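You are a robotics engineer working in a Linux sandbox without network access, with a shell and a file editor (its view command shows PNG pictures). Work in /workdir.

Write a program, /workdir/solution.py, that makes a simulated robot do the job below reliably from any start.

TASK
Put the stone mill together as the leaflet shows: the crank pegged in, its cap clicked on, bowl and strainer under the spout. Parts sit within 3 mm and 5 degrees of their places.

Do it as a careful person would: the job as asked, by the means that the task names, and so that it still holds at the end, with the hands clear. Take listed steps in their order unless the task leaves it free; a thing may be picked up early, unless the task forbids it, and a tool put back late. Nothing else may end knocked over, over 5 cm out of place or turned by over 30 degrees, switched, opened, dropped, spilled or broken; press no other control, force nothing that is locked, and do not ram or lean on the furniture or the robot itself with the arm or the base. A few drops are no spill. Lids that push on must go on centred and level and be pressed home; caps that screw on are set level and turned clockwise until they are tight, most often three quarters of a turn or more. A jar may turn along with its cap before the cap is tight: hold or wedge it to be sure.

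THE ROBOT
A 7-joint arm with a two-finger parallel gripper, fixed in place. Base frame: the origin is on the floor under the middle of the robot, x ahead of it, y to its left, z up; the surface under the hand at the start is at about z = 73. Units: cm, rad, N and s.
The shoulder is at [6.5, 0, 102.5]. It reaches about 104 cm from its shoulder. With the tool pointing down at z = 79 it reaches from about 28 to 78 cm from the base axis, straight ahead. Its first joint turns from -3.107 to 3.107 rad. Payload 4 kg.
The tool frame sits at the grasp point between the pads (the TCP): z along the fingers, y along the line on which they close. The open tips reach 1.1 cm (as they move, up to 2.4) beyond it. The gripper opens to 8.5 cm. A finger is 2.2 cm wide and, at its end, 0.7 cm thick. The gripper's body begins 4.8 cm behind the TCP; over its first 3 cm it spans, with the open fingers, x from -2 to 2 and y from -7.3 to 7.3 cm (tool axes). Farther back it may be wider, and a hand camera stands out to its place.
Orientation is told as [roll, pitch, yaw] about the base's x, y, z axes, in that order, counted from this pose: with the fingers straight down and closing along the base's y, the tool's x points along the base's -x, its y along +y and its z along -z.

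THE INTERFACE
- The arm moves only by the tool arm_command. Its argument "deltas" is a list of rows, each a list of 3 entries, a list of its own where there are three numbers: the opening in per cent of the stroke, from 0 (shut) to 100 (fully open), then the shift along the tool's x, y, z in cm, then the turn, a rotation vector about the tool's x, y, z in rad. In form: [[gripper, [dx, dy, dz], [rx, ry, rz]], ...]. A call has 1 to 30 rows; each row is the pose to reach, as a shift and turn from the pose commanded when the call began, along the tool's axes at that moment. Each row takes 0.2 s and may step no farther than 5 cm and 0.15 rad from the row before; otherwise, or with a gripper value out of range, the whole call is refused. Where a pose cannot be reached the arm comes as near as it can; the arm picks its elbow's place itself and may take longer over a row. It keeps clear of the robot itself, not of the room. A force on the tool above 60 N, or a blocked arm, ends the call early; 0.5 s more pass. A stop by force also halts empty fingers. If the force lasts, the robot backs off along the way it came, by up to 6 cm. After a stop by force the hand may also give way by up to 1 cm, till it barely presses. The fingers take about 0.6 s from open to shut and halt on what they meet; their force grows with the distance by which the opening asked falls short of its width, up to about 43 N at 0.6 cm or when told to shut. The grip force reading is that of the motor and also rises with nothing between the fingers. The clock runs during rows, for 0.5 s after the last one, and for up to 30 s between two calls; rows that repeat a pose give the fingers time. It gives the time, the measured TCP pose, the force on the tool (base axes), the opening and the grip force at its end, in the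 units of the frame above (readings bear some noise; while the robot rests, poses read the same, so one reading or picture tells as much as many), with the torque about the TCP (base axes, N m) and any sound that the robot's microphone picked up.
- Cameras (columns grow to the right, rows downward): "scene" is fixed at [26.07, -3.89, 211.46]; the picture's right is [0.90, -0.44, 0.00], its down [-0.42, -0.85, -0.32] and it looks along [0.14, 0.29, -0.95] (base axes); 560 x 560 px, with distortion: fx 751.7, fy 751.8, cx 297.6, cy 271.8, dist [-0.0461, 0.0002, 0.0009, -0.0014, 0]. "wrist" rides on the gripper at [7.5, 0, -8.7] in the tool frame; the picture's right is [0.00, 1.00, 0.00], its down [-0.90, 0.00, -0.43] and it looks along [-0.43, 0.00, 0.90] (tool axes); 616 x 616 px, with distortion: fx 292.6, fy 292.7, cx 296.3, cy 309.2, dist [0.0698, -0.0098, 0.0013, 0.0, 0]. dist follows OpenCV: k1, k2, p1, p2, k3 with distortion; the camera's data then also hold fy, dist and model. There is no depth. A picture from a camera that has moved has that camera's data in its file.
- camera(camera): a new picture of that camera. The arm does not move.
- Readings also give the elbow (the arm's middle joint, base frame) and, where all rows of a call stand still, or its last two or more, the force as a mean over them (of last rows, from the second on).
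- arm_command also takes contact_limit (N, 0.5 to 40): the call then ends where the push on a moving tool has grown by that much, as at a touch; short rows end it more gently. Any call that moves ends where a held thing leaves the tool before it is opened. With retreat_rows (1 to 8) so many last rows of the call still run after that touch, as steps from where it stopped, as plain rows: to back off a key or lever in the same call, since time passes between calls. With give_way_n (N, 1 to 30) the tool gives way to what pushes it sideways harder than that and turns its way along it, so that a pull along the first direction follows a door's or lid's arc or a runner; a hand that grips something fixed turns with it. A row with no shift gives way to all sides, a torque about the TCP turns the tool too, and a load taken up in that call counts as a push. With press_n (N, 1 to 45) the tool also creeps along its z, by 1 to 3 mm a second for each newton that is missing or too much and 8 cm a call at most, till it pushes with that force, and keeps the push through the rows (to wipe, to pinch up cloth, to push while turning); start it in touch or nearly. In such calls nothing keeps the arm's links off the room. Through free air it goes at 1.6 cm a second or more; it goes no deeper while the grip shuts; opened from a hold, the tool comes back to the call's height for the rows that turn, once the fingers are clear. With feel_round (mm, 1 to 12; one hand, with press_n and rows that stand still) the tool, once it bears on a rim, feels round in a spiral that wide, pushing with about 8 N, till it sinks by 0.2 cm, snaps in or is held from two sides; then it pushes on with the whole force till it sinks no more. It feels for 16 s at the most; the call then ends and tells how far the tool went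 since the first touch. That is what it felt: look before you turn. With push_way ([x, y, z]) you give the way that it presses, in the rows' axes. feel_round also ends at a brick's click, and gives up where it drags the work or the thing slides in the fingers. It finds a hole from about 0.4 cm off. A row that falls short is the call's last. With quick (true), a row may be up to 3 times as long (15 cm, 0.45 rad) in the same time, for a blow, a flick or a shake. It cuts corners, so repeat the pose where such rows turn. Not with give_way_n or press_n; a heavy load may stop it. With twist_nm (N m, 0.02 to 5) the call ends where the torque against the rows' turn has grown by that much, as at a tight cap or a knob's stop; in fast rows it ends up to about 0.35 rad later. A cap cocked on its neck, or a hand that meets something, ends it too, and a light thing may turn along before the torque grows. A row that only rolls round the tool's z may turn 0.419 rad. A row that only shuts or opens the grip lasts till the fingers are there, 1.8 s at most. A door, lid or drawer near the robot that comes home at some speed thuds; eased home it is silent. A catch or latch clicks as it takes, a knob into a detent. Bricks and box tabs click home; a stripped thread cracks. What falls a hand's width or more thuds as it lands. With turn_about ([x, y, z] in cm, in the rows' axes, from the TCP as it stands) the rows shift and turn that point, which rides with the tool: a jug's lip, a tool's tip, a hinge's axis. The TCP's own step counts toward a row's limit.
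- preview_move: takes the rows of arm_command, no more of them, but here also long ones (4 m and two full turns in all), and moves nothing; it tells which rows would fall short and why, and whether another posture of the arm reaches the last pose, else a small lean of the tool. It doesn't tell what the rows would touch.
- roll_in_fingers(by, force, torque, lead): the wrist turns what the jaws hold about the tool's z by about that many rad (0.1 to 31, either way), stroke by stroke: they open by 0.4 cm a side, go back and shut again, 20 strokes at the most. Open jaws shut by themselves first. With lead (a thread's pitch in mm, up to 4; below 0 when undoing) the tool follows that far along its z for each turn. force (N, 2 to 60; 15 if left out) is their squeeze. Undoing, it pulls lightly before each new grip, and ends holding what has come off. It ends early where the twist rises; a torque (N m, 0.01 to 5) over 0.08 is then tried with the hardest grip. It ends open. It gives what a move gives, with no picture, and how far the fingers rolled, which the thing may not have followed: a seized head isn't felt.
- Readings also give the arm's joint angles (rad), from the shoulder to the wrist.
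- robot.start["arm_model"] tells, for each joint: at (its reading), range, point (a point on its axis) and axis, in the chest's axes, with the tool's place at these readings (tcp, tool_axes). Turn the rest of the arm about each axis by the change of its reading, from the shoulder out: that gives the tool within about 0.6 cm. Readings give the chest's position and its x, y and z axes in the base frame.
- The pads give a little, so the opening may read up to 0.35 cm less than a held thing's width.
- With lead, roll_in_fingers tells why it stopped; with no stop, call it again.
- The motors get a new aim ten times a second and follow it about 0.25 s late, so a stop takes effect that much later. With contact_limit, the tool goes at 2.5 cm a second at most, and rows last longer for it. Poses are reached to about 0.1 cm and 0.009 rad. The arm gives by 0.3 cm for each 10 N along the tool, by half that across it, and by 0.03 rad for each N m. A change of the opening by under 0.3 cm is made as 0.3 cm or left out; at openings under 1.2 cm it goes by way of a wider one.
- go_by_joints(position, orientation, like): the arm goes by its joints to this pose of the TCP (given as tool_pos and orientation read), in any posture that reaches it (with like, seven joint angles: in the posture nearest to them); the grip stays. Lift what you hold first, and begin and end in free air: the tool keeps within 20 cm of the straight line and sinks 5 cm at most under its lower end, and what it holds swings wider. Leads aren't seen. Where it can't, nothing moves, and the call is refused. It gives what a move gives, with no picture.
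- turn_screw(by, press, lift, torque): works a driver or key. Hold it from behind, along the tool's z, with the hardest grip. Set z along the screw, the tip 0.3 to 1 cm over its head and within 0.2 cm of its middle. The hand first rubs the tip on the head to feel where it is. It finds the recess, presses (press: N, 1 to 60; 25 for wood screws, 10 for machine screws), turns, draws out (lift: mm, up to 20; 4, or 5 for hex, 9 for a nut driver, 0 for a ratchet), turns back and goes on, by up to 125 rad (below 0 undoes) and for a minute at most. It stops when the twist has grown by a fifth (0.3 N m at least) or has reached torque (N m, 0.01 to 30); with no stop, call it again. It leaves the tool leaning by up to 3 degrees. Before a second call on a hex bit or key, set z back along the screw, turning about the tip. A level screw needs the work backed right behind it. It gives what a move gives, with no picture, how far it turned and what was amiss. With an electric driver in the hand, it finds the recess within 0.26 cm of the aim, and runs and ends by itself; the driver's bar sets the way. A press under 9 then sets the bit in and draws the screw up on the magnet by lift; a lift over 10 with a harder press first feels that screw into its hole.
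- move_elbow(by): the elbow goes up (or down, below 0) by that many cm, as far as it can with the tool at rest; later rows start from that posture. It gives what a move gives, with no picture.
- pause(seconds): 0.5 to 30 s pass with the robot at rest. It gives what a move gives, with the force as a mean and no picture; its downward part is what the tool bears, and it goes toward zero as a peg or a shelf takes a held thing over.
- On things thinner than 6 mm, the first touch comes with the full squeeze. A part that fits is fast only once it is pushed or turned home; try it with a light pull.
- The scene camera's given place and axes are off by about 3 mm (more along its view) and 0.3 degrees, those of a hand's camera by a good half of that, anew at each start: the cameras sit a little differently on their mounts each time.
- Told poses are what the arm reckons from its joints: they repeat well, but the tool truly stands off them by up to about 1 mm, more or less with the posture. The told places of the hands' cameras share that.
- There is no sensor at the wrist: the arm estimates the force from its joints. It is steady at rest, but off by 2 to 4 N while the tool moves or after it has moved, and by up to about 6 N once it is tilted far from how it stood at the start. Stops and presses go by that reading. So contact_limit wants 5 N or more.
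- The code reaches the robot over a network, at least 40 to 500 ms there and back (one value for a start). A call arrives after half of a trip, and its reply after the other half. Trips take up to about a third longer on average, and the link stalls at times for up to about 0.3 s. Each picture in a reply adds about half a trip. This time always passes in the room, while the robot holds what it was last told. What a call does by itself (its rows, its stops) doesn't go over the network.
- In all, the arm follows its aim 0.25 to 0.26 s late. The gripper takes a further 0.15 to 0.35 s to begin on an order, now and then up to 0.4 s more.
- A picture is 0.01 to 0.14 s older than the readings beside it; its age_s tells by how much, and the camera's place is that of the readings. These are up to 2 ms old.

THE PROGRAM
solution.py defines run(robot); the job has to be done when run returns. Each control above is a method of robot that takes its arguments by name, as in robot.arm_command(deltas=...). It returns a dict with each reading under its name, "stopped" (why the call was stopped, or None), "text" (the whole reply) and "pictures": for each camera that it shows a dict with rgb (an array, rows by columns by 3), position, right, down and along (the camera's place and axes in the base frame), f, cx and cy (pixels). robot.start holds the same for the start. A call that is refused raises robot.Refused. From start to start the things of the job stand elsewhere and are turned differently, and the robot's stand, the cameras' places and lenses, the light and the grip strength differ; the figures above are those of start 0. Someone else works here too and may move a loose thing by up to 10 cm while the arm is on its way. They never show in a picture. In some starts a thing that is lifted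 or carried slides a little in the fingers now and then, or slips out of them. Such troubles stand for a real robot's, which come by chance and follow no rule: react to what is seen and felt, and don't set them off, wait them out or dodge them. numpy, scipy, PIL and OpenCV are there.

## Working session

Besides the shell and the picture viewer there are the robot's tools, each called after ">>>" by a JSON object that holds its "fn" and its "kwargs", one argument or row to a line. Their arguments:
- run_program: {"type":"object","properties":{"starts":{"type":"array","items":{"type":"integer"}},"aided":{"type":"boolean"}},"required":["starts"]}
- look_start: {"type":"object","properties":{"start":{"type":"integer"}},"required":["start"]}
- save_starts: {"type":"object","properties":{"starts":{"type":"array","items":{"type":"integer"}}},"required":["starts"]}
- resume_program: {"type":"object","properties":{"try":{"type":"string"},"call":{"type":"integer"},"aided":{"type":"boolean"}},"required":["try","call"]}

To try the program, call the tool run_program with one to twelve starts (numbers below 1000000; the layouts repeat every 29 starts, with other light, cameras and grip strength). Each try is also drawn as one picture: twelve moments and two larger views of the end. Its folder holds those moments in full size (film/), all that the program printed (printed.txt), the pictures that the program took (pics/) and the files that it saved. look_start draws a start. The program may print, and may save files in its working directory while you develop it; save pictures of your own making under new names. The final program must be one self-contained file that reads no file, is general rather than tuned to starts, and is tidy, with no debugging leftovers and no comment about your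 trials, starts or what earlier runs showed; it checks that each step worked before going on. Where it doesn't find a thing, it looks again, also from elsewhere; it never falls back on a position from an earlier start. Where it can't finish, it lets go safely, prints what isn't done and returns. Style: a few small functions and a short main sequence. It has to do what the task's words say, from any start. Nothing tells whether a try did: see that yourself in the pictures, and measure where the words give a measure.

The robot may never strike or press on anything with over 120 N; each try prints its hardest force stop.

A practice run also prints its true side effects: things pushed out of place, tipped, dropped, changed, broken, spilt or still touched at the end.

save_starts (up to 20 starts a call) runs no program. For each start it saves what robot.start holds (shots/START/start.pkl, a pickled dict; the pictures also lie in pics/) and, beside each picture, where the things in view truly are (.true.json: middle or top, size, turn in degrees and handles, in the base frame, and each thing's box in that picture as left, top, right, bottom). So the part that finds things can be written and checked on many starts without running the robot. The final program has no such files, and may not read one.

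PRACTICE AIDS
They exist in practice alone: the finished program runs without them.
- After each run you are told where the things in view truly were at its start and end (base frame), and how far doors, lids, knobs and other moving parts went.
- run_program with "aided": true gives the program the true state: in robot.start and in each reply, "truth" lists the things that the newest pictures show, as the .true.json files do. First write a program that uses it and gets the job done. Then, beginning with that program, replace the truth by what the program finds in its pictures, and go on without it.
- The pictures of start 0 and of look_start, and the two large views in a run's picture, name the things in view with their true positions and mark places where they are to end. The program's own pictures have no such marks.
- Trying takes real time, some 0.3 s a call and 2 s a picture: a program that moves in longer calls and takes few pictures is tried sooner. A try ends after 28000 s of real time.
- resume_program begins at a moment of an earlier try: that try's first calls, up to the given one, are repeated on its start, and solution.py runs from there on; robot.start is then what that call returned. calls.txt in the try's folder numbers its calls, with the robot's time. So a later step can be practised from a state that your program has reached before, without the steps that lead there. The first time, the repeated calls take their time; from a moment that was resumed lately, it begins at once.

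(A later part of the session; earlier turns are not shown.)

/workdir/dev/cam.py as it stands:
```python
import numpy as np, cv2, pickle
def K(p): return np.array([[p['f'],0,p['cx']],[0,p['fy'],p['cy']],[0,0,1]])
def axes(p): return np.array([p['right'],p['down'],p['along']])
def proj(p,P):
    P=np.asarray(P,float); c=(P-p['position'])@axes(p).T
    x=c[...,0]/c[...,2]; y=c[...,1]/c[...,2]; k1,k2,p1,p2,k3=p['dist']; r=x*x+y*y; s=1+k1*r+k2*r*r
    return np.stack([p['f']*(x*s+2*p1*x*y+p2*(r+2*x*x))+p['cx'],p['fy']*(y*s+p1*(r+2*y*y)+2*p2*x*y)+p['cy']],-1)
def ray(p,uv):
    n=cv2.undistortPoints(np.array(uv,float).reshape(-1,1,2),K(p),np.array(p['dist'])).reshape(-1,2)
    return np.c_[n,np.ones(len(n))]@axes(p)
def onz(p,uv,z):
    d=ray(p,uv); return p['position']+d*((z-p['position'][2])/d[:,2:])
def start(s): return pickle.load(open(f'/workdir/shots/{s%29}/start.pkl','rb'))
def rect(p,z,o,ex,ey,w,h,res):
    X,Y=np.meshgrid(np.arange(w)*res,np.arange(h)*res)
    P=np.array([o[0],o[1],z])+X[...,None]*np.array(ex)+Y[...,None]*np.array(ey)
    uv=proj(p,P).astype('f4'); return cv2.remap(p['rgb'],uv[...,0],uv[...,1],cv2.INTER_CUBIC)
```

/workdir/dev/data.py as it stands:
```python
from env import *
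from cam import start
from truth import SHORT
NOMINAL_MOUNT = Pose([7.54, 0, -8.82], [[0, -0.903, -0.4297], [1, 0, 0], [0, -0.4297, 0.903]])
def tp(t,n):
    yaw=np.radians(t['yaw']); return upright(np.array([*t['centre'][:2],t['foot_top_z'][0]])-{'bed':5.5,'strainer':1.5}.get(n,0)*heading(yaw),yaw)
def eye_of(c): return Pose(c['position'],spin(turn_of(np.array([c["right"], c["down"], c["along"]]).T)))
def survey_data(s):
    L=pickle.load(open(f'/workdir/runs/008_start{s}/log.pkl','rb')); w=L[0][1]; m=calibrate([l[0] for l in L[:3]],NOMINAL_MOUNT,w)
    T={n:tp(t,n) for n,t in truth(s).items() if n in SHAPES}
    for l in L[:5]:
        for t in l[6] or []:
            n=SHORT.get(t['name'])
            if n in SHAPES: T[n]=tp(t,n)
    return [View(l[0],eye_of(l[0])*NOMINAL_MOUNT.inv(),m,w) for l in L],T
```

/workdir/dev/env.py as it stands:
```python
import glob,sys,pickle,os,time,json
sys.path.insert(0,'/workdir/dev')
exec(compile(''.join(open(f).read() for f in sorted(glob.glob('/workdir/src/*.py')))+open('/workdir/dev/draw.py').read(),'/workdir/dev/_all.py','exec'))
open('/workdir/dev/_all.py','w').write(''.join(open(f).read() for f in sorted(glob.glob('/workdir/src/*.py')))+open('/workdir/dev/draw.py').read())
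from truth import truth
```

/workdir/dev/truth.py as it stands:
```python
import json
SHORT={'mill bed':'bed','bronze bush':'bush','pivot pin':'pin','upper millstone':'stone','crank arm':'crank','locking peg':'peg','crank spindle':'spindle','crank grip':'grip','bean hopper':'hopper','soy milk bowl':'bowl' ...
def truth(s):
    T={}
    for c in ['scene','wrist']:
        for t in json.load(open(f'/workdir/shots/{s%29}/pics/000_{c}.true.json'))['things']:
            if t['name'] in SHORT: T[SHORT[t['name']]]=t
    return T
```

View /workdir/runs/048_start161/film.png

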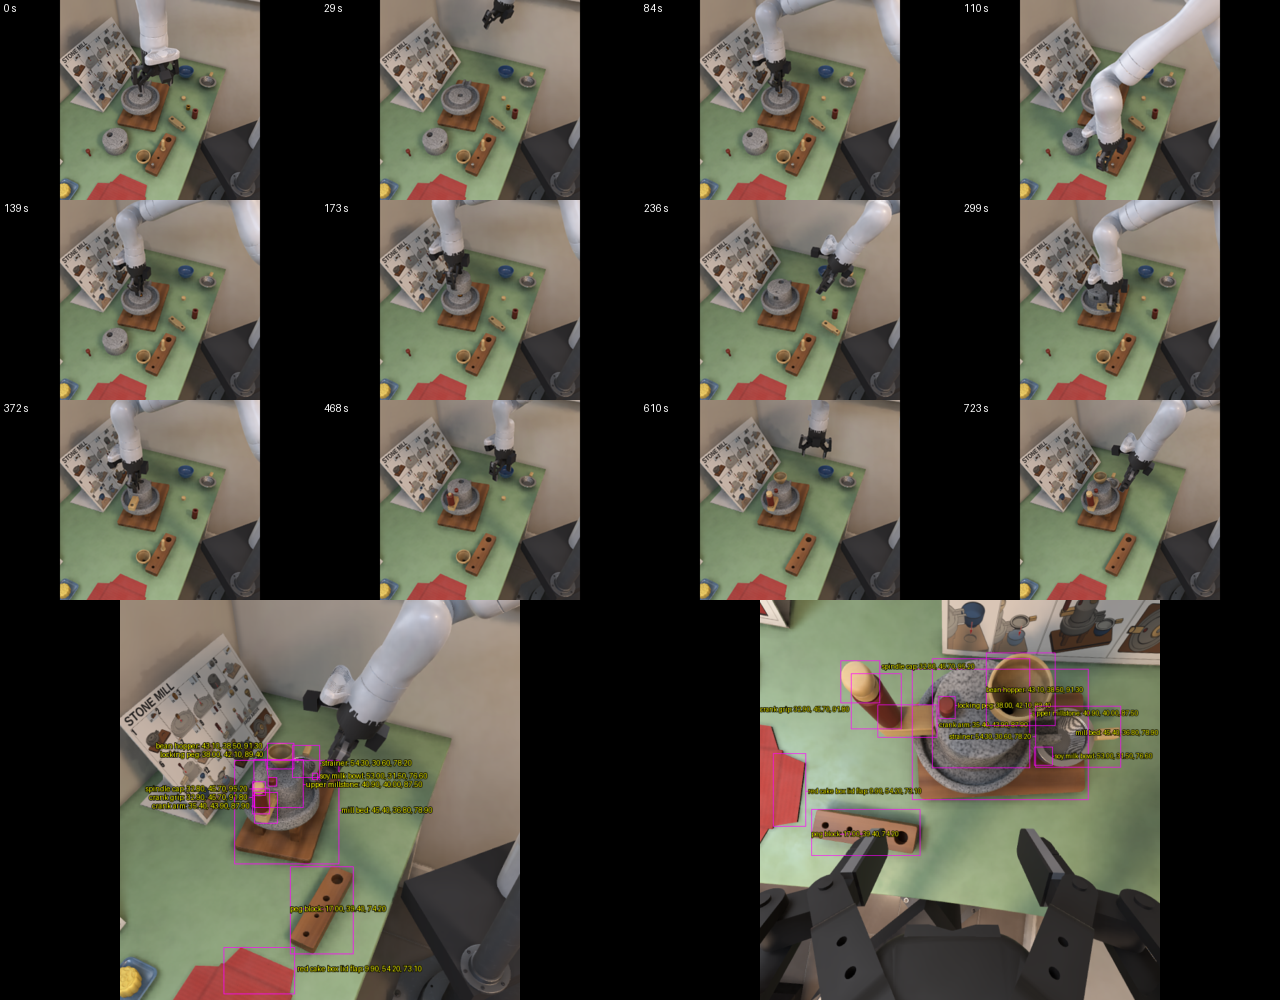

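```bash
cd /workdir && cat src/g_steps.py
```

```text
# ---------------------------------------------------------------- looking round

BED_TOP = TABLE + 12  # The empty hand travels over this level, as things may have been moved.


def travel(arm, bench, goal, name=None):
    """Goes to the goal over everything, with the named part in the fingers if there is one."""
    points = list(gripper_points(round(arm.width if arm.held else arm.opening, 1)))
    if arm.held:
        points.append(arm.held(corners(name)[::3]))
    relief = bench.relief(without=name) if arm.held else bench.relief(floor=BED_TOP)
    for leg in legs(route(arm, bench, relief, goal, np.vstack(points), 1.2 if name == "stone" else 3.0)):
        if not arm.follow(leg):
            raise Trouble("the arm was stopped on its way")
        arm.raise_elbow()


def clear_of(relief, tool, margin, room):
    """The tool pose, raised till the open hand has this much room over everything."""
    return within_reach(tool + UP * max(0, relief.sunk(tool(np.vstack(gripper_points(OPEN))), margin) + room))


def overhead(arm, bench, azimuth, radius, z):
    """The tool pose in which the wrist camera looks straight down from about this place."""
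    spot = SHOULDER * X + np.clip(radius, 32, 72) * heading(min(azimuth, MAST_AZIMUTH)) + UP * z
    along = bench.table.R @ Y * np.sign(bench.table.inv()(spot)[1])
    spot -= along * max(0, 17 - bench.inboard(spot))
    tool = hand([0, 0, 0], to_polar(Pose(spot))[1], np.radians(25))
    return clear_of(bench.relief(), tool + (spot - tool(arm.mount.p)), 2.0, 5)


def look_from(arm, bench, places, name=None):
    views = []
    for place in places:
        travel(arm, bench, overhead(arm, bench, *place), name)
        views.append(arm.look())
    return views


def untwist(arm, bench):
    """Eases a wrist that is bent to its end, and swings a flipped one back, high over the middle of the table."""
    if arm.reply["joint angles"][5] > 2.02:
        radius, azimuth, z, _, _, twist = to_polar(arm.pose)
        arm.line(from_polar(radius, azimuth, z + 5, 0, 0, twist), contact_limit=12)
    for radius, lean in ((46, 0.8), (48, 0.6), (50, 0.8)):
        if arm.twisted():
            azimuth = min(bench.azimuth, MAST_AZIMUTH - 0.5)
            with suppress(Trouble, arm.robot.Refused):
                travel(arm, bench, from_polar(radius, azimuth, TABLE + 37, 0, -lean, to_polar(arm.pose)[5]))
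            if arm.pose.p[2] > TABLE + 33:
                with suppress(arm.robot.Refused):
                    arm.swing(from_polar(radius, azimuth, TABLE + 37, 0, -lean, 0))


def survey_places(bench, round_number):
    """Camera places over the whole work area; they differ from round to round."""
    turn, out = 0.2 * np.sin(2 * round_number), 6 * (round_number % 3)
    return [(bench.azimuth + turn + aside, radius + out, 117) for aside, radius in
            ((0, 36), (0.5, 36), (-0.6, 36), (-0.35, 58), (0.3, 58))]


def places_round(point):
    radius, azimuth = to_polar(Pose(point))[:2]
    azimuth = min(azimuth, MAST_AZIMUTH - 8 / radius)
    return [(azimuth + aside / radius, radius + out, TABLE + 37) for aside, out in ((-8, -10), (0, 2), (8, -10))]


def shots_from(arm, bench, places):
    """A picture and the tool's pose at each of these places, or as near to it as the arm gets."""
    for place in places:
        with suppress(Trouble):
            travel(arm, bench, overhead(arm, bench, *place))
        yield arm.picture(), arm.pose


def survey(arm, bench):
    """Finds the table, the wrist camera's true place and every thing of the job."""
    def viewed(shots):
        return [View(picture, tool, arm.mount, arm.width) for picture, tool in shots]

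    eye = eye_of(arm.robot.start["pictures"]["scene"])
    bench.azimuth = to_polar(eye * Pose(UP * (TABLE - eye.p[2]) / eye.R[2, 2]))[1] + 0.1
    places = survey_places(bench, 0)
    if (excess := to_polar(arm.pose)[1] - MAST_AZIMUTH + 0.2) > 0:
        arm.follow([arm.pose.turned(-UP * angle, SHOULDER) for angle in np.linspace(0, excess, 14)])
    with suppress(arm.robot.Refused):
        arm.swing(overhead(arm, bench, *places[0]))
    shots = list(shots_from(arm, bench, places[:3]))
    arm.mount, score = calibrate([picture for picture, _ in shots], arm.mount, arm.width)
    if score < FAIR:
        raise Failure("the wrist camera does not show the finger pads")
    views = viewed(shots)
    bench.table, bench.half_length = find_table(views)
    for number, least in enumerate((LIKELY, FAIR, FOUND, FOUND)):
        views += viewed(shots_from(arm, bench, survey_places(bench, number) if number else places[3:]))
        if not (missing := detect_all(bench, views, least)):
            break
    else:
        raise Failure("these were not found: " + ", ".join(missing))
    bench.site = bench.poses["bed"]
    bench.ground = map_clutter(bench, views)


def search(arm, bench, name, holding=None):
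    """Finds a thing again: round where it last was, then ever more widely. Returns the views taken."""
    near, views = bench.poses[name](middle(name)), []
    for number, places in enumerate([places_round(near)] + [survey_places(bench, k) for k in range(3)]):
        views += look_from(arm, bench, places, holding)
        match = propped(bench, views, name, detect(bench, views, name, *((near, 22) if number == 0 else ())))
        if name in PART and PART[name].parent in bench.mounted:
            placed = in_place(bench, views, PART[name])
            match = placed if placed.score > max(match.score, FAIR) else match
        if match.score > (LIKELY, FAIR, FOUND, FOUND)[number]:
            bench.move(name, match.pose)
            bench.site = match.pose if name == "bed" else bench.site
            bench.lost.discard(name)
            return views
    raise Failure(f"the {name} was not found again")


# ---------------------------------------------------------------- measuring at close range

# How far each part of the mill may be shifted and turned from its seat.
PLAY = {"bed": [0.15, 0.15, 0.06, 0.001, 0.001, 0.005], "stone": [0.12, 0.12, 0.005, 0.001, 0.001, 0.05],
        "crank": [0.15, 0.15, 0.02, 0.005, 0.005, 0.02], "spindle": [0.08, 0.08, 0.03, 0.01, 0.01, 0],
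        "bush": [0.07, 0.07, 0.03, 0, 0, 0], "bowl": [0.15, 0.15, 0.03, 0, 0, 0]}

# The misfit up to which a part counts as seated, where it is not the usual one.
LIMITS = {"crank": (0.18, 0.3, 0.075), "bowl": (0.2, 0.3, 0.04), "strainer": (0.2, 0.4, 0.075)}


def measure_mill(bench, views, name):
    """Measures the bed and each part on it up to the named one. Tells whether that one was seen."""
    if name != "bed":
        measure_mill(bench, views, PART[name].parent)
    starts = [bench.site if name == "bed" else bench.place_of(PART[name])]
    if name == "stone":
        last, centred = bench.poses[name], starts[0].p
        starts = [upright(p, last.yaw) for p in ([*last.p[:2], centred[2]], centred)]
    reaches = (4, 3, 2, 2) if name == "bed" else (8, 5, 3, 2, 2)
    match = best_of(judge(views, name, start, bench.solids(without=name), PLAY[name], reaches) for start in starts)
    if match.score > FOUND:
        bench.move(name, match.pose)
    return match.score > FOUND


def measure_held(arm, bench, view, part):
    """Measures how the part sits in the fingers. It is taken to have slid only if edges and colour both say so."""
    pads, others = view.tool(UP * (tip_reach(part.width) - 1)), bench.solids(without=part.name)
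    x, y, z = view.tool.R.T

    def attempt(shift, turn):
        pose = (view.tool * arm.held).turned(turn * y, pads) + shift
        slack = [np.r_[move, 0, 0, 0] for move in (0.15 * x, 0.05 * y, 0.15 * z)]
        slack += [np.r_[np.cross(axis, pose.p - pads), axis] for axis in (0.01 * x, 0.04 * y, 0.01 * z)]
        return fit([view], SHAPES[part.name], pose, slack, others)

    def with_colour(edges):
        return Match(edges.pose, edges.score * colour_match([view], part.name, edges.pose, others))

    unmoved = attempt(0 * z, 0)
    match = with_colour(unmoved)
    if match.score < LIKELY:
        moved = (attempt(along * z + across * x, turn) for along, across, turn in
                 ((0.5, 0, 0), (1, 0, 0), (-0.5, 0, 0), (0, 0.5, 0), (0, -0.5, 0),
                  (0, 0, 0.15), (0, 0, -0.15), (0.3, 0, 0.3), (0.3, 0, -0.3)))
        slid = best_of(with_colour(edges) for edges in moved if edges.score > unmoved.score)
        match = slid if slid.score > 1.2 * match.score + 0.05 else match
    if match.score > ABSENT:
        arm.held = view.tool.inv() * match.pose
    bench.poses[part.name] = view.tool * arm.held
    return match.score > ABSENT


def bush_is_empty(bench, views):
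    """Whether bronze shows where the pin would hide it."""
    axis = bench.place_of(PART["pin"])(UP * np.linspace(2.6, 4.2, 17)[:, None])
    return any(np.sort(lookup(view.chances["bronze"], view.project(axis))[0])[-4] > 0.8 for view in views)


def in_place(bench, views, part):
    """Fits a part in its place, which it may fall short of. The pin, grey on grey, has to fit better than the rest."""
    measure_mill(bench, views, part.parent)
    place = bench.place_of(part)
    if part.name == "stone":
        place = upright(place.p, bench.poses["stone"].yaw)
    way, tilt = place.R @ part.way, 0.04 if part.name in DISHES else 0.01
    slack = [np.r_[move, 0, 0, 0] for move in (0.08 * X, 0.08 * Y, 0.04 * UP, 0.3 * way)]
    slack += [np.r_[0, 0, 0, turn] for turn in (tilt * X, tilt * Y, 0.03 * UP)]
    match = first_or_best((judge(views, part.name, place + shift, bench.solids(without=part.name), slack)
                           for shift in [0 * way, -0.6 * way, *ring(0.2, 0, count=4)]), CERTAIN)
    if part.name == "pin" and (match.score < 0.5 or bush_is_empty(bench, views)):
        return Match(place, 0.0)
    return match


def misfit(bench, part):
    """How far a part is short of its place, beside it, and tilted or turned from it."""
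    place = bench.place_of(part)
    off = place.inv() * turned_like(part.name, bench.poses[part.name], place)
    return -off.p @ part.way, np.linalg.norm(np.cross(off.p, part.way)), np.linalg.norm(turn_of(off.R))


def entered(bench, part):
    short, beside, _ = misfit(bench, part)
    return short < part.depth - 0.3 and beside < 0.4 and bench.poses[part.name].R[2, 2] ** 2 > 0.98


def seated(arm, bench, part):
    if part.name == "cap":
        return arm.clicked
    return np.less(misfit(bench, part), LIMITS.get(part.name, (0.28, 0.3, 0.075))).all()


def review(arm, bench):
    """Looks at the mill from three sides, and strikes off the parts that have left their places."""
    views = look_from(arm, bench, places_round(bench.poses["bed"](5 * X)))
    for name, later in UNSECURED.items():
        secured = later in bench.mounted or later and later not in bench.lost and entered(bench, PART[later])
        if name in bench.mounted and not secured:
            match = in_place(bench, views, PART[name])
            bench.move(name, match.pose)
            if match.score < ABSENT:
                bench.lost.add(name)
            if name in bench.lost or not seated(arm, bench, PART[name]):
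                bench.mounted.remove(name)


# ---------------------------------------------------------------- handling parts

def make_plan(bench, part):
    relief = bench.relief(without=part.name)
    plan = plan_mounting(bench, relief, part)
    if part.name == "stone" and not entered(bench, part):
        lifting = overload(plan.pose * plan.grasp) + 1 if plan.pose else np.inf
        if lifting > DRAGGING + 1:
            plan = cheapest([plan._replace(cost=lifting), plan_hooking(bench, relief, part)])
    elif plan.cost == np.inf and part.waist:
        plan = plan_righting(bench, relief, part)
    if plan.cost == np.inf and not entered(bench, part):
        plan = plan_sliding(bench, relief, part)
    if plan.cost == np.inf:
        raise Trouble("the fingers cannot get at it")
    return plan


def over(plan, name, room):
    """The plan's grasp, raised till the finger tips are this far above the part. The stone's hole sets the way."""
    tool, way = plan.pose * plan.grasp, plan.pose.R[:, 2] / plan.pose.R[2, 2] if name == "stone" else UP
    tips = tool(gripper_points(round(plan.width, 1))[0])[:, 2].min()
    return within_reach(tool + way * (plan.pose(corners(name))[:, 2].max() + room - tips))


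def checked_look(arm, bench, name):
    """A view of the named part, in which the things around it must still be in their places."""
    view = arm.look()
    take_stock(bench, [view], but=name)
    if bench.lost:
        raise Trouble("these have been moved: " + ", ".join(bench.lost))
    return view


def hover(arm, bench, plan, name):
    """Brings the open hand close over a part, by way of a look from higher up, and returns its view."""
    low = clear_of(bench.relief(), over(plan, name, 2.5), 0.75, 1)
    travel(arm, bench, clear_of(bench.relief(floor=BED_TOP), low, 0.75, CLEARANCE))
    view = checked_look(arm, bench, name)
    if arm.pose.p[2] < low.p[2] + 1:
        return view
    if not arm.line(low, contact_limit=12):
        raise Trouble("the hand met something")
    return checked_look(arm, bench, name)


def approach(arm, bench, part):
    """Hovers over the part, measures it, and returns the plan for it as it lies."""
    for _ in range(3):
        plan = make_plan(bench, part)
        views = [hover(arm, bench, plan, part.name)]
        match = first_or_best((refit(bench, views, part.name, plan.pose + shift, 0.5)
                               for shift in [0 * UP, *ring(0.8, 0, count=6)]), LIKELY)
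        if match.score < LIKELY:
            match = best_of([match, detect(bench, views, part.name, plan.pose(middle(part.name)), 3)])
        if match.score < FOUND:
            bench.decoys[part.name].append(plan.pose)
            raise Trouble("it is not where it was")
        pose = bench.poses[part.name] = turned_like(part.name, match.pose, plan.pose)
        if apart(part.name, pose, plan.pose) < 0.8:
            return plan._replace(pose=pose)
    raise Trouble("it could not be measured")


def lower_onto(arm, plan, name, shift):
    """Brings the open fingers down round the part. Returns how far above the planned grasp they stopped.

    The stone's feed hole leaves the finger little room, so there it is also tried a little to each side.
    """
    arm.grip(opening_for(plan.width))
    for aside in (0, 0.14, -0.14, 0.28, -0.28) if name == "stone" else (0,):
        goal = plan.pose * plan.grasp * Pose(aside * X) + shift
        above = over(plan, name, 0.6) * Pose(aside * X) + shift
        if not arm.follow(between(arm.pose, above, 1.0) + between(above, goal, 0.4), contact_limit=10):
            arm.line(arm.pose + UP * 0.15)
        if (short := arm.pose.p[2] - goal.p[2]) < (1.0 if name == "stone" else 0.5):
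            return short
    raise Trouble("the fingers met something")


def take(arm, bench, part, plan):
    """Grips the part. On the stone, the inner finger goes down the middle of the feed hole."""
    goal, shift = plan.pose * plan.grasp, np.zeros(3)
    if part.name == "stone":
        shift = plan.pose.R @ X * np.sign(plan.grasp.p[0]) * ((opening_for(part.width) - part.width) / 2 - 0.13)
    goal += UP * lower_onto(arm, plan, part.name, shift)
    arm.opening = 0
    arm.line(goal)
    arm.grip(0)
    if abs(arm.width - plan.width) > 0.5:
        bench.decoys[part.name].append(plan.pose)
        raise Trouble("the fingers did not close on it")
    arm.held = Pose([*goal.p[:2], arm.pose.p[2]], goal.R).inv() * plan.pose


def release(arm, bench, part):
    """Opens the fingers a little, lifts them off the part, and then opens them wide."""
    if arm.held:
        bench.move(part.name, arm.pose * arm.held)
    arm.grip(arm.width + (0.4 if part.name == "stone" else 1.4))
    arm.line(clear_of(bench.relief(without=part.name), arm.pose + UP * 5, 0.75, 1))
    arm.grip(OPEN)


def slide(arm, bench, part, plan):
    """Draws a part over the table, with open fingers hooked behind it or with shut ones pressed on it."""
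    lower_onto(arm, plan, part.name, 0 * UP)
    if plan.width:
        arm.line(arm.pose + (plan.shift + 1.4 * unit(plan.shift)), 0.4, contact_limit=30)
        arm.line(arm.pose + -unit(plan.shift))
    else:
        arm.press(-UP, 8)
        arm.press(-UP, 20 if part.name == "stone" else 8, between(arm.pose, arm.pose + plan.shift, 0.4))
        arm.line(arm.pose + UP, 0.3)
    bench.poses[part.name] = plan.pose + plan.shift
    release(arm, bench, part)


def set_down(arm, bench, part, target):
    travel(arm, bench, target * arm.held.inv() + UP * 2, part.name)
    measure_held(arm, bench, arm.look(), part)
    goal = target * arm.held.inv()
    arm.line(goal + UP * 0.5)
    arm.line(goal + UP * -0.25, 0.1, contact_limit=5)
    release(arm, bench, part)
    bench.poses[part.name] = target


def standing_off(bench, part, gap):
    """The shift from a part's place to where it is this far from going in. Bowl and strainer clear the spout."""
    outward = bench.poses["bed"].R @ X * (2 + gap) * (part.name in DISHES)
    return outward - bench.poses[part.parent].R @ part.way * (part.depth + gap)


def carry_to_mill(arm, bench, part):
    """Brings the held part near its place. Tells whether the mill is seen where it was."""
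    place = best_place(bench, bench.relief(without=part.name), part, arm.held.inv())
    if not place.pose:
        raise Trouble("it cannot go in as it is held")
    gap = 4 if part.name == "cap" else 2
    travel(arm, bench, place.pose * arm.held.inv() + standing_off(bench, part, gap), part.name)
    bench.poses[part.name] = arm.pose * arm.held
    return measure_mill(bench, [arm.look()], "bed")


def aim(arm, bench, part):
    """Measures the held part and the mill. Returns the tool pose at which the part is in its place."""
    view = arm.look()
    if not measure_held(arm, bench, view, part):
        raise Trouble("it is not in the fingers as it should be")
    measure_mill(bench, [view], part.parent)
    pose, place = bench.poses[part.name], bench.place_of(part)
    if part.name in ROUND + ("stone",):
        place = place * upright([0, 0, 0], (place.inv() * pose).yaw)
    return (place * SAG.inv() if part.name == "crank" else place) * arm.held.inv()


def push_in(arm, bench, part, goal):
    """Pushes the held part toward its place and tells whether it got there. The crank is rocked so as not to jam."""
    way = bench.poses[part.parent].R @ part.way
    arm.line(goal + way * 0.3, 0.15, contact_limit=5 if part.name in DISHES else 8)
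    short = (goal.p - arm.pose.p) @ way
    if part.name == "crank" and short < part.depth - 0.5:
        crank = arm.pose * arm.held
        arm.press(way, 12, [arm.pose.turned(0.03 * np.sin(2 * phase) * crank.R @ Y, crank([2.5, 0, 1]))
                            for phase in np.linspace(0, 2 * np.pi, 17)])
    elif short > 0.3 and part.name not in DISHES + ("cap",):
        arm.press(way, 12)
    measure_held(arm, bench, arm.look(), part)
    return misfit(bench, part)[0] < 0.45 or seated(arm, bench, part)


def steer_stone(arm, bench):
    """Turns and shifts the held stone on its pin till it is centred, with its socket away from the spout.

    It is swayed to and fro meanwhile, so that friction does not hold it back.
    """
    for _ in range(3):
        bench.move("stone", arm.pose * arm.held)
        measure_mill(bench, [arm.look()], "stone")
        pose, place = bench.poses["stone"], bench.place_of(PART["stone"])
        arm.held = arm.pose.inv() * pose
        angle, shift = free_turn(bench, arm.pose, arm.width, wrap(place.yaw - pose.yaw)), (place.p - pose.p) * (X + Y)
        if abs(angle) < 0.01 and np.linalg.norm(shift) < 0.08:
            return
        turns = np.r_[np.linspace(0, angle, int(abs(angle) / 0.07) + 2), angle + 0.04 * np.sin(around(12)), angle]
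        arm.follow([arm.pose.turned(UP * turn, pose.p) + shift for turn in turns])


def click_cap(arm):
    """Presses the cap ever harder until it is heard to snap on, or the crank gives way. Then eases off."""
    start = arm.pose
    for force in (13, 17, 22, 28):
        if not arm.clicked and start.p[2] - arm.pose.p[2] < 0.8:
            arm.press(-UP, force)
    arm.press(-UP, 3)


def draw_back(arm, bench, part, goal):
    """Draws the held part away from its place, in which it is with the tool at the goal."""
    way = bench.poses[part.parent].R @ part.way
    arm.line(goal + way * -(part.depth + 0.4), 0.5)
    arm.line(goal + standing_off(bench, part, 0.5 if part.name in DISHES else 1.4), 0.5)


def insert(arm, bench, part):
    """Carries the held part to the mill and puts it in. Where it meets a rim, it is tried a little to each side."""
    if not carry_to_mill(arm, bench, part):
        measure_mill(bench, search(arm, bench, "bed", part.name), part.parent)
        carry_to_mill(arm, bench, part)
    for ahead, aside in 0.13 * np.array([(0, 0), (1, 0), (-1, 0), (0, 1), (0, -1), (2, 0), (-2, 0)]):
        for _ in range(4):
            before, goal = arm.pose, aim(arm, bench, part)
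            arm.line(within_reach(goal + standing_off(bench, part, 0.5)))
            if np.linalg.norm(arm.pose.p - before.p) < 0.2:
                break
        way = bench.poses[part.parent].R @ part.way
        goal += ahead * np.cross(way, goal.R @ Y) + aside * goal.R @ Y
        arm.line(goal + way * -(part.depth + 0.4))
        if push_in(arm, bench, part, goal):
            return
        draw_back(arm, bench, part, goal)
    raise Trouble("it does not go in")


def handle(arm, bench, part):
    """Does the next thing that brings a part nearer to its place."""
    plan = approach(arm, bench, part)
    if plan.shift is not None:
        return slide(arm, bench, part, plan)
    take(arm, bench, part, plan)
    if plan.target:
        return set_down(arm, bench, part, plan.target)
    if entered(bench, part):
        push_in(arm, bench, part, aim(arm, bench, part))
    else:
        if part.name in DISHES and misfit(bench, part)[1] < 3:
            draw_back(arm, bench, part, arm.pose + UP * -misfit(bench, part)[0].clip(0, part.depth))
        arm.line(within_reach(arm.pose + UP * 2.5), 0.6)
        insert(arm, bench, part)
    if part.name == "stone":
        steer_stone(arm, bench)
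    if part.name == "cap":
        click_cap(arm)
    release(arm, bench, part)
    match = in_place(bench, [arm.look()], part)
    if match.score < FOUND:
        raise Trouble("it is not in its place")
    bench.poses[part.name] = match.pose


def let_go(arm, bench, part):
    """Frees the hand; a part that is not yet on the mill is first set down, in an open place if that can be."""
    if arm.held:
        bench.poses[part.name] = arm.pose * arm.held
    if arm.held and not arm.slipped() and not entered(bench, part):
        relief = bench.relief(without=part.name)
        holding = [Plan(0, None, arm.held.inv(), arm.width)]
        plan = cheapest(ways_down(bench, relief, holding, resting_poses(part.name)[:1],
                                  free_spots(bench, relief, arm.pose.p)))
        with suppress(Trouble, arm.robot.Refused):
            if plan.target:
                return set_down(arm, bench, part, plan.target)
            arm.line(arm.pose + UP * (TABLE + 2 - arm.pose.p[2]), contact_limit=5)
    release(arm, bench, part)


def centre_stone(arm, bench):
    """Work on the crank shifts and turns the stone within its play. This sets it right again."""
    for _ in range(3):
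        with suppress(Trouble):
            measure_mill(bench, look_from(arm, bench, places_round(bench.poses["bed"](-3 * X))), "crank")
            _, beside, angle = misfit(bench, STONE_BY_RIM)
            if beside < 0.12 and angle < 0.014:
                return
            crank = bench.poses["bed"].inv() * bench.poses["crank"]
            travel(arm, bench, over(make_plan(bench, STONE_BY_RIM), "stone", 2.5))
            measure_mill(bench, [arm.look()], "stone")
            bench.move("crank", bench.poses["bed"] * crank)
            take(arm, bench, STONE_BY_RIM, make_plan(bench, STONE_BY_RIM))
            steer_stone(arm, bench)
        release(arm, bench, STONE_BY_RIM)


# ---------------------------------------------------------------- the job

MOST_STEPS = 20


def advance(arm, bench, part):
    """Does the next step for this part: finding again what is lost, or handling it."""
    untwist(arm, bench)
    arm.clicked &= part.name == "cap"
    if arm.clicked:
        bench.lost.discard("cap")
    if bench.lost:
        name = min(bench.lost, key=THINGS.index)
        take_stock(bench, search(arm, bench, name), but=name)
        if not bench.lost and len(bench.mounted) > 1:
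            review(arm, bench)
        return
    if not seated(arm, bench, part):
        handle(arm, bench, part)
    if seated(arm, bench, part):
        bench.mounted.add(part.name)
        if part.name == "cap":
            centre_stone(arm, bench)
        if not bench.to_do():
            review(arm, bench)


def assemble(arm, bench):
    """Mounts the parts in their order. After a trouble the hand is freed and the part is looked for anew."""
    steps = Counter()
    while bench.to_do():
        part = bench.to_do()[0]
        steps[part.name] += 1
        if steps[part.name] > MOST_STEPS:
            raise Failure(f"the {part.name} could not be put in its place")
        try:
            advance(arm, bench, part)
        except (Trouble, arm.robot.Refused) as trouble:
            print(f"{part.name}: {trouble}")
            let_go(arm, bench, part)
            bench.lost.add(part.name)


def run(robot):
    arm, bench = Arm(robot), Bench()
    try:
        survey(arm, bench)
        assemble(arm, bench)
        print("The mill is put together.")
    except (Failure, robot.Refused) as failure:
        if arm.held:
            let_go(arm, bench, bench.to_do()[0])
        print(f"Stopped, as {failure}. Not done: {', '.join(part.name for part in bench.to_do())}.")
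```

```bash
cd /workdir && cat dev/world.py; python dev/world.py runs/045_start* runs/046_start* 2>&1 | cut -c1-220 | head -40
```

```text
from data import *
for run in sys.argv[1:]:
    T=pickle.load(open(f'/workdir/runs/{run}/looks.pkl','rb'))['looks'][-1]['true']
    if not T: continue
    bed=tp(T['bed'],'bed'); N={'bed':bed}; out=[]
    for p in PARTS:
        N[p.name]=N[p.parent]*p.place
        if p.name in ('stone','crank','peg','cap','hopper','bowl'): out.append('%s %s'%(p.name,((np.array(T[p.name]['centre'])-N[p.name](middle(p.name)))@bed.R)[:2]))
    st=[l for l in open(f'/workdir/runs/{run}/log.txt') if 'steered' in l][-1].split('steered')[1].split('true')[0]
    print(run[-2:],' '.join(out).replace('0.','.'),'y',T['stone']['yaw']-T['bed']['yaw'],T['crank']['yaw']-T['bed']['yaw'],'est',st)
Traceback (most recent call last):
  File "/workdir/dev/world.py", line 3, in <module>
    T=pickle.load(open(f'/workdir/runs/{run}/looks.pkl','rb'))['looks'][-1]['true']
                  ~~~~^^^^^^^^^^^^^^^^^^^^^^^^^^^^^^^^^^^^^^^
FileNotFoundError: [Errno 2] No such file or directory: '/workdir/runs/runs/045_start135/looks.pkl'
```

```bash
cd /workdir && python dev/world.py $(ls runs | grep -E "^(038|044|045|046)_") 2>&1 | cut -c1-240; cat dev/data.py | head -40; cat dev/logged.py | head -120
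```

```text
79 stone [-.02 -.04] crank [ .02 -.03] peg [ .04 -.14] cap [-.07 -.02] hopper [-.08  .08] bowl [-.1  .1] y 1.0 -1.0 est  [-0.    0.04  0.  ] 
80 stone [-.02  .05] crank [-.09  .01] peg [-.01  .03] cap [-.06  .11] hopper [.05 .17] bowl [-.07  .18] y 1.0 0.0 est  [0.02 0.13 0.  ] 
81 stone [-.02 -.01] crank [-.03 -.  ] peg [-.01 -.05] cap [-.08  .04] hopper [-.02 -.15] bowl [-.21 -.02] y 0.0 0.0 est  [-0.    0.03  0.  ] 
82 stone [-.18 -.17] crank [-.13 -.19] peg [-.07 -.2 ] cap [-.14 -.26] hopper [-.14 -.04] bowl [-.02  .12] y 1.0 1.0 est  [0.   0.05 0.  ] 
83 stone [-.03  .04] crank [-.06  .2 ] peg [.04 .15] cap [-.11  .19] hopper [-.1  -.13] bowl [-.26 -.08] y -2.0 0.0 est  [-0.    0.05  0.01] 
84 stone [-.16  .  ] crank [-.09  .  ] peg [-.  .] cap [-.05  .  ] hopper [-.03  .  ] bowl [ .2  -.07] y 0.0 0.0 est  [0.   0.03 0.  ] 
85 stone [-.09  .03] crank [-.09 -.07] peg [-.    .02] cap [-.13 -.08] hopper [-.03  .05] bowl [-.01 -.02] y 1.0 0.0 est  [0.01 0.07 0.  ] 
86 stone [-.1   .08] crank [-.15  .1 ] peg [-.16  .06] cap [-.17  .14] hopper [-.22  .01] bowl [-.07 -.12] y 0.0 -1.0 est  [-0.   0.1  0. ] 
87 stone [-.03  .04] crank [-.06  .2 ] peg [-.03  .07] cap [-.03  .13] hopper [.03 .02] bowl [.23 .02] y -1.0 -1.0 est  [-0.    0.11  0.  ] 
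91 stone [-.09  .11] crank [-.02  .14] peg [-.    .12] cap [-.06  .3 ] hopper [-.03  .23] bowl [-.01  .16] y 0.0 -1.0 est  [-0.    0.1   0.01] 
93 stone [-.16  .1 ] crank [-.09  .07] peg [-.    .02] cap [-.06 -.01] hopper [-.1  -.02] bowl [-.15 -.16] y 0.0 0.0 est  [0.   0.03 0.  ] 
94 stone [.04 .09] crank [.05 .14] peg [.11 .07] cap [.07 .16] hopper [.12 .02] bowl [ .19 -.07] y 0.0 -1.0 est  [-0.    0.07  0.  ] 
28 stone [-.1  -.16] crank [-.1  -.14] peg [-.01 -.11] cap [-.07 -.17] hopper [-.03 -.04] bowl [-.21  .04] y 0.0 0.0 est  [-0.    0.11  0.01] 
29 stone [ .04 -.03] crank [ .1  -.07] peg [ .12 -.06] cap [ .06 -.08] hopper [-.04  .08] bowl [-.07  .14] y 1.0 0.0 est  [-0.01  0.1   0.01] 
30 stone [ .05 -.02] crank [.05 .14] peg [.14 .03] cap [.09 .25] hopper [ .11 -.05] bowl [-.   -.04] y -1.0 -1.0 est  [-0.02  0.07  0.01] 
31 stone [-.12  .05] crank [-.1  .2] peg [.01 .12] cap [-.1   .29] hopper [-.12  .05] bowl [-.03  .04] y 0.0 -1.0 est  [-0.    0.06  0.01] 
32 stone [-.02  .04] crank [-.02  .22] peg [.03 .15] cap [-.02  .34] hopper [-.   -.01] bowl [.01 .1 ] y 0.0 -2.0 est  [-0.    0.04  0.  ] 
33 stone [.   .01] crank [-.06 -.01] peg [.05 .02] cap [.   .05] hopper [.08 .05] bowl [ .02 -.06] y 1.0 -1.0 est  [-0.    0.07  0.  ] 
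34 stone [-.08  .07] crank [-.06 -.01] peg [-.09  .  ] cap [-.14  .04] hopper [.   .11] bowl [-.04 -.14] y 1.0 0.0 est  [-0.    0.03  0.  ] 
Traceback (most recent call last):
  File "/workdir/dev/world.py", line 9, in <module>
    st=[l for l in open(f'/workdir/runs/{run}/log.txt') if 'steered' in l][-1].split('steered')[1].split('true')[0]
       ~~~~~~~~~~~~~~~~~~~~~~~~~~~~~~~~~~~~~~~~~~~~~~~~~~~~~~~~~~~~~~~~~~~^^^^
IndexError: list index out of range
from env import *
from cam import start
from truth import SHORT
NOMINAL_MOUNT = Pose([7.54, 0, -8.82], [[0, -0.903, -0.4297], [1, 0, 0], [0, -0.4297, 0.903]])
def tp(t,n):
    yaw=np.radians(t['yaw']); return upright(np.array([*t['centre'][:2],t['foot_top_z'][0]])-{'bed':5.5,'strainer':1.5}.get(n,0)*heading(yaw),yaw)
def eye_of(c): return Pose(c['position'],spin(turn_of(np.array([c["right"], c["down"], c["along"]]).T)))
def survey_data(s):
    L=pickle.load(open(f'/workdir/runs/008_start{s}/log.pkl','rb')); w=L[0][1]; m=calibrate([l[0] for l in L[:3]],NOMINAL_MOUNT,w)
    T={n:tp(t,n) for n,t in truth(s).items() if n in SHAPES}
    for l in L[:5]:
        for t in l[6] or []:
            n=SHORT.get(t['name'])
            if n in SHAPES: T[n]=tp(t,n)
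    return [View(l[0],eye_of(l[0])*NOMINAL_MOUNT.inv(),m,w) for l in L],T


import time as _time
SHORT={'mill bed':'bed','bronze bush':'bush','pivot pin':'pin','upper millstone':'stone','crank arm':'crank','locking peg':'peg','crank spindle':'spindle','crank grip':'grip','bean hopper':'hopper','soy milk bowl':'bowl','strainer':'strainer','spindle cap':'cap','peg block':'block'}
LIMIT=1100; TRACE=[]; LOG=[]; IMS=[]; TRUE={}; ARM=[]; VIEWS=[]
def note(*a): LOG.append('%5.0f '%(ARM[0].reply['time_s'] if ARM else 0)+' '.join(('%.2f'%x if isinstance(x,float) else str(x)) for x in a))
def terr(n,pose):
    t=TRUE.get(n)
    if not t or pose is None: return ''
    return 'err %s tilt %d'%(pose(middle(n))-t['centre'],t['tilt'])+(' yaw %.0f'%np.degrees(wrap(pose.yaw-np.radians(t['yaw']))) if n not in ROUND else '')
KNOWN=('time_s','tool_pos','orientation','ft_force','ft_torque','grip_width','gripper_force','joint angles','elbow','chest position','chest axes',"joints allow a turn about the tool's z of",'truth','mean force','stops so far')
_note=Arm.note
def anote(self,reply):
    ARM[:]=[self]; self.reply=reply
    odd=[re.sub(r'(\d\.\d\d)\d+',r'\1',l)[:150] for l in reply['text'].split('\n') if l and not l.startswith(KNOWN) and 'picture' not in l and '.png' not in l]
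    odd=[l.replace('the force on the tool changed by as much as was asked','contact').split('; the commanded')[0] for l in odd]
    if odd and reply['time_s']>0: note('    !',odd,'F',np.array(reply['ft_force']),'z %.1f'%reply['tool_pos'][2],'w',reply['grip_width'])
    TRACE.append('%d %.1f %s F %s T %s w %.2f %s'%(len(TRACE),reply['time_s'],np.array(reply['tool_pos']),np.array(reply['ft_force']),np.array(reply['ft_torque']),reply['grip_width'],odd or '')+' q %s'%np.array(reply['joint angles']))
    if reply['time_s']>LIMIT: raise Failure('dev time limit')
    _note(self,reply)
Arm.note=anote
class Spy:
    def __init__(s,r): s.r=r
    def __getattr__(s,k): return getattr(s.r,k)
    def camera(s,**k):
        reply=s.r.camera(**k)
        for t in reply.get('truth') or []:
            if t['name'] in SHORT: TRUE[SHORT[t['name']]]=t
        return reply
def wrapfn(name,after):
    f=globals()[name]
    def g(*a,**k):
        r=f(*a,**k); after(r,*a,**k); return r
    globals()[name]=g
def pic(view,n,pose,bench,label):
    if pose is not None: IMS.append(show(view,SHAPES[n],pose,220,bench.solids(without=n),'%s %s %.0f'%(label,n,ARM[0].reply['time_s'])))
LAST={}
wrapfn('colour_match',lambda r,views,n,*a,**k: LAST.__setitem__('c',r))
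wrapfn('judge',lambda r,views,n,*a,**k: LAST.__setitem__(n,max(r.score,LAST.get(n,0))))
def score(n): return 's%.2f'%LAST.pop(n,-1)
def nearest(views,pose): return min(views,key=lambda v:np.linalg.norm(v.project(pose.p)-[300,220]))
def a_detect(r,bench,views,n,*a,**k):
    LAST.clear()
    if r.score<.6 or len(views)!=5 or r.pose.tilt>.05: note('detect',n,r.pose,r.score,terr(n,r.pose)); r.pose and pic(nearest(views,r.pose),n,r.pose,bench,'det')
wrapfn('detect',a_detect)
def a_refit(r,bench,views,n,pose,shift):
    if not STOCK and len(views)==1 and shift==.5 and (r.score>.45 or LAST.get('v') is not views): LAST.clear(); LAST['v']=views; note('  hover',n,r.pose,r.score,'moved %.2f'%apart(n,pose,r.pose),terr(n,r.pose)); pic(views[0],n,r.pose,bench,'hov')
wrapfn('refit',a_refit)
STOCK=[]; _stock=take_stock
def take_stock(bench,views,but=None):
    STOCK.append(1); _stock(bench,views,but); STOCK.clear(); LAST.clear()
    if bench.lost: note('  stock: lost',[(n,terr(n,bench.poses[n])) for n in bench.lost])
wrapfn('make_plan',lambda r,bench,part: note('plan',part.name,r.cost,'lean %.0f'%np.degrees(np.pi-(r.pose*r.grasp).tilt),'w',r.width,'target',r.target,'shift',r.shift,'q',np.array(ARM[0].reply['joint angles'])))
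def a_take(r,arm,bench,part,plan): note('  took',part.name,'w',arm.width,'short %.2f'%(arm.pose.p-(plan.pose*plan.grasp).p)[2]); LAST['held']=arm.held
wrapfn('take',a_take)
def a_held(r,arm,bench,view,part):
    d=LAST.get('held',arm.held); LAST['held']=arm.held; n=part.name
    note('  held',n,score('c'),'slid',arm.held(UP*part.tips)-d(UP*part.tips),np.degrees(turn_of(arm.held.R@d.R.T)).round(1),'misfit',np.array(misfit(bench,part)) if part.parent in bench.poses else '',terr(n,bench.poses[n])); pic(view,n,bench.poses[n],bench,'held')
wrapfn('measure_held',a_held)
MILL=[]
def a_mill(r,bench,view,n): MILL.append(n+' '+score(n)+(' '+terr(n,bench.poses[n]) if TRUE else ''))
wrapfn('measure_mill',a_mill)
_aim=aim
def aim(*a):
    try: return _aim(*a)
    finally: note('    mill',' | '.join(MILL)); MILL.clear()
wrapfn('push_in',lambda r,arm,bench,part,goal: note('  pushed',part.name,r,'left %.2f'%((goal.p-arm.pose.p)@bench.poses[part.parent].R@part.way),'F',np.array(arm.reply['ft_force'])))
def a_place(r,bench,views,part):
    n=part.name; old=bench.poses[n]; bench.poses[n]=r.pose; note('  in_place',n,r.score,'misfit',np.array(misfit(bench,part)),terr(n,r.pose),' | '.join(MILL)); bench.poses[n]=old; MILL.clear(); LAST.clear(); pic(nearest(views,r.pose),n,r.pose,bench,'in')
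wrapfn('in_place',a_place)
wrapfn('review',lambda r,arm,bench: note('  reviewed; to do',[p.name for p in bench.to_do()][:3],bench.lost))
wrapfn('click_cap',lambda r,arm: note('  clicked',arm.clicked))
_swing=Arm.swing
def aswing(self,goal):
    q=self.reply['joint angles']
    try: _swing(self,goal)
    except Exception as e: note('  swing refused',str(e)[:200]); raise
    note('  swing',np.array(q),np.array(self.reply['joint angles']))
Arm.swing=aswing
_raise=Arm.raise_elbow
def araise(self):
    q=self.reply['joint angles']; p=self.pose; _raise(self)
    if q is not self.reply['joint angles']: note('  elbow',np.array(q),np.array(self.reply['joint angles']),self.pose.p-p.p)
Arm.raise_elbow=araise
def rel():
    if not TRUE: return ''
    b=TRUE['bed']; y=np.radians(b['yaw']); o=upright(np.array(b['centre'])-5.5*heading(y),y).inv()
    return 'true %s y%.0f pin t%d'%(o(TRUE['stone']['centre'])[:2],np.degrees(wrap(np.radians(TRUE['stone']['yaw'])-y)),min(TRUE['pin']['tilt'],180-TRUE['pin']['tilt']))
def a_steer(r,arm,bench): note('  steered',np.array(misfit(bench,PART['stone'])),rel(),' | '.join(MILL)); MILL.clear()
wrapfn('steer_stone',a_steer); wrapfn('centre_stone',a_steer)
import pickle as _pickle
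BENCH=[]; LOOKS=[]
_binit=Bench.__init__
def binit(self): _binit(self); BENCH[:]=[self]
Bench.__init__=binit
def flat(p): return p and (p.p,p.R)
_picture=Arm.picture
def apicture(self):
    r=_picture(self); b=BENCH[0]
    LOOKS.append(dict(t=self.reply['time_s'],tool=flat(self.pose),width=self.width,held=flat(self.held),poses={n:flat(p) for n,p in b.poses.items()},seats=[p.name for p in PARTS if p.name in b.mounted],site=flat(b.site),true=dict(TRUE)))
    return r
Arm.picture=apicture
_print=print
def print(*a): note('##',*a); _print('%.0f'%ARM[0].reply['time_s'],*a)
_run=run
def run(robot):
    t0=_time.process_time()
    try: _run(Spy(robot))
    finally:
        note('cpu',_time.process_time()-t0)
        b=BENCH[0]; _pickle.dump(dict(looks=LOOKS,mount=flat(ARM[0].mount),table=flat(b.table),half=b.half_length,azimuth=b.azimuth,ground=b.ground.astype('f2'),poses={n:flat(p) for n,p in b.poses.items()}),open('looks.pkl','wb'))
        open('trace.txt','w').write('\n'.join(TRACE)+'\n')
        open('log.txt','w').write('\n'.join(LOG)+'\n')
        for k in range(0,len(IMS),40): cv2.imwrite('dbg%d.png'%(k//40),tile(IMS[k:k+40],8))
```

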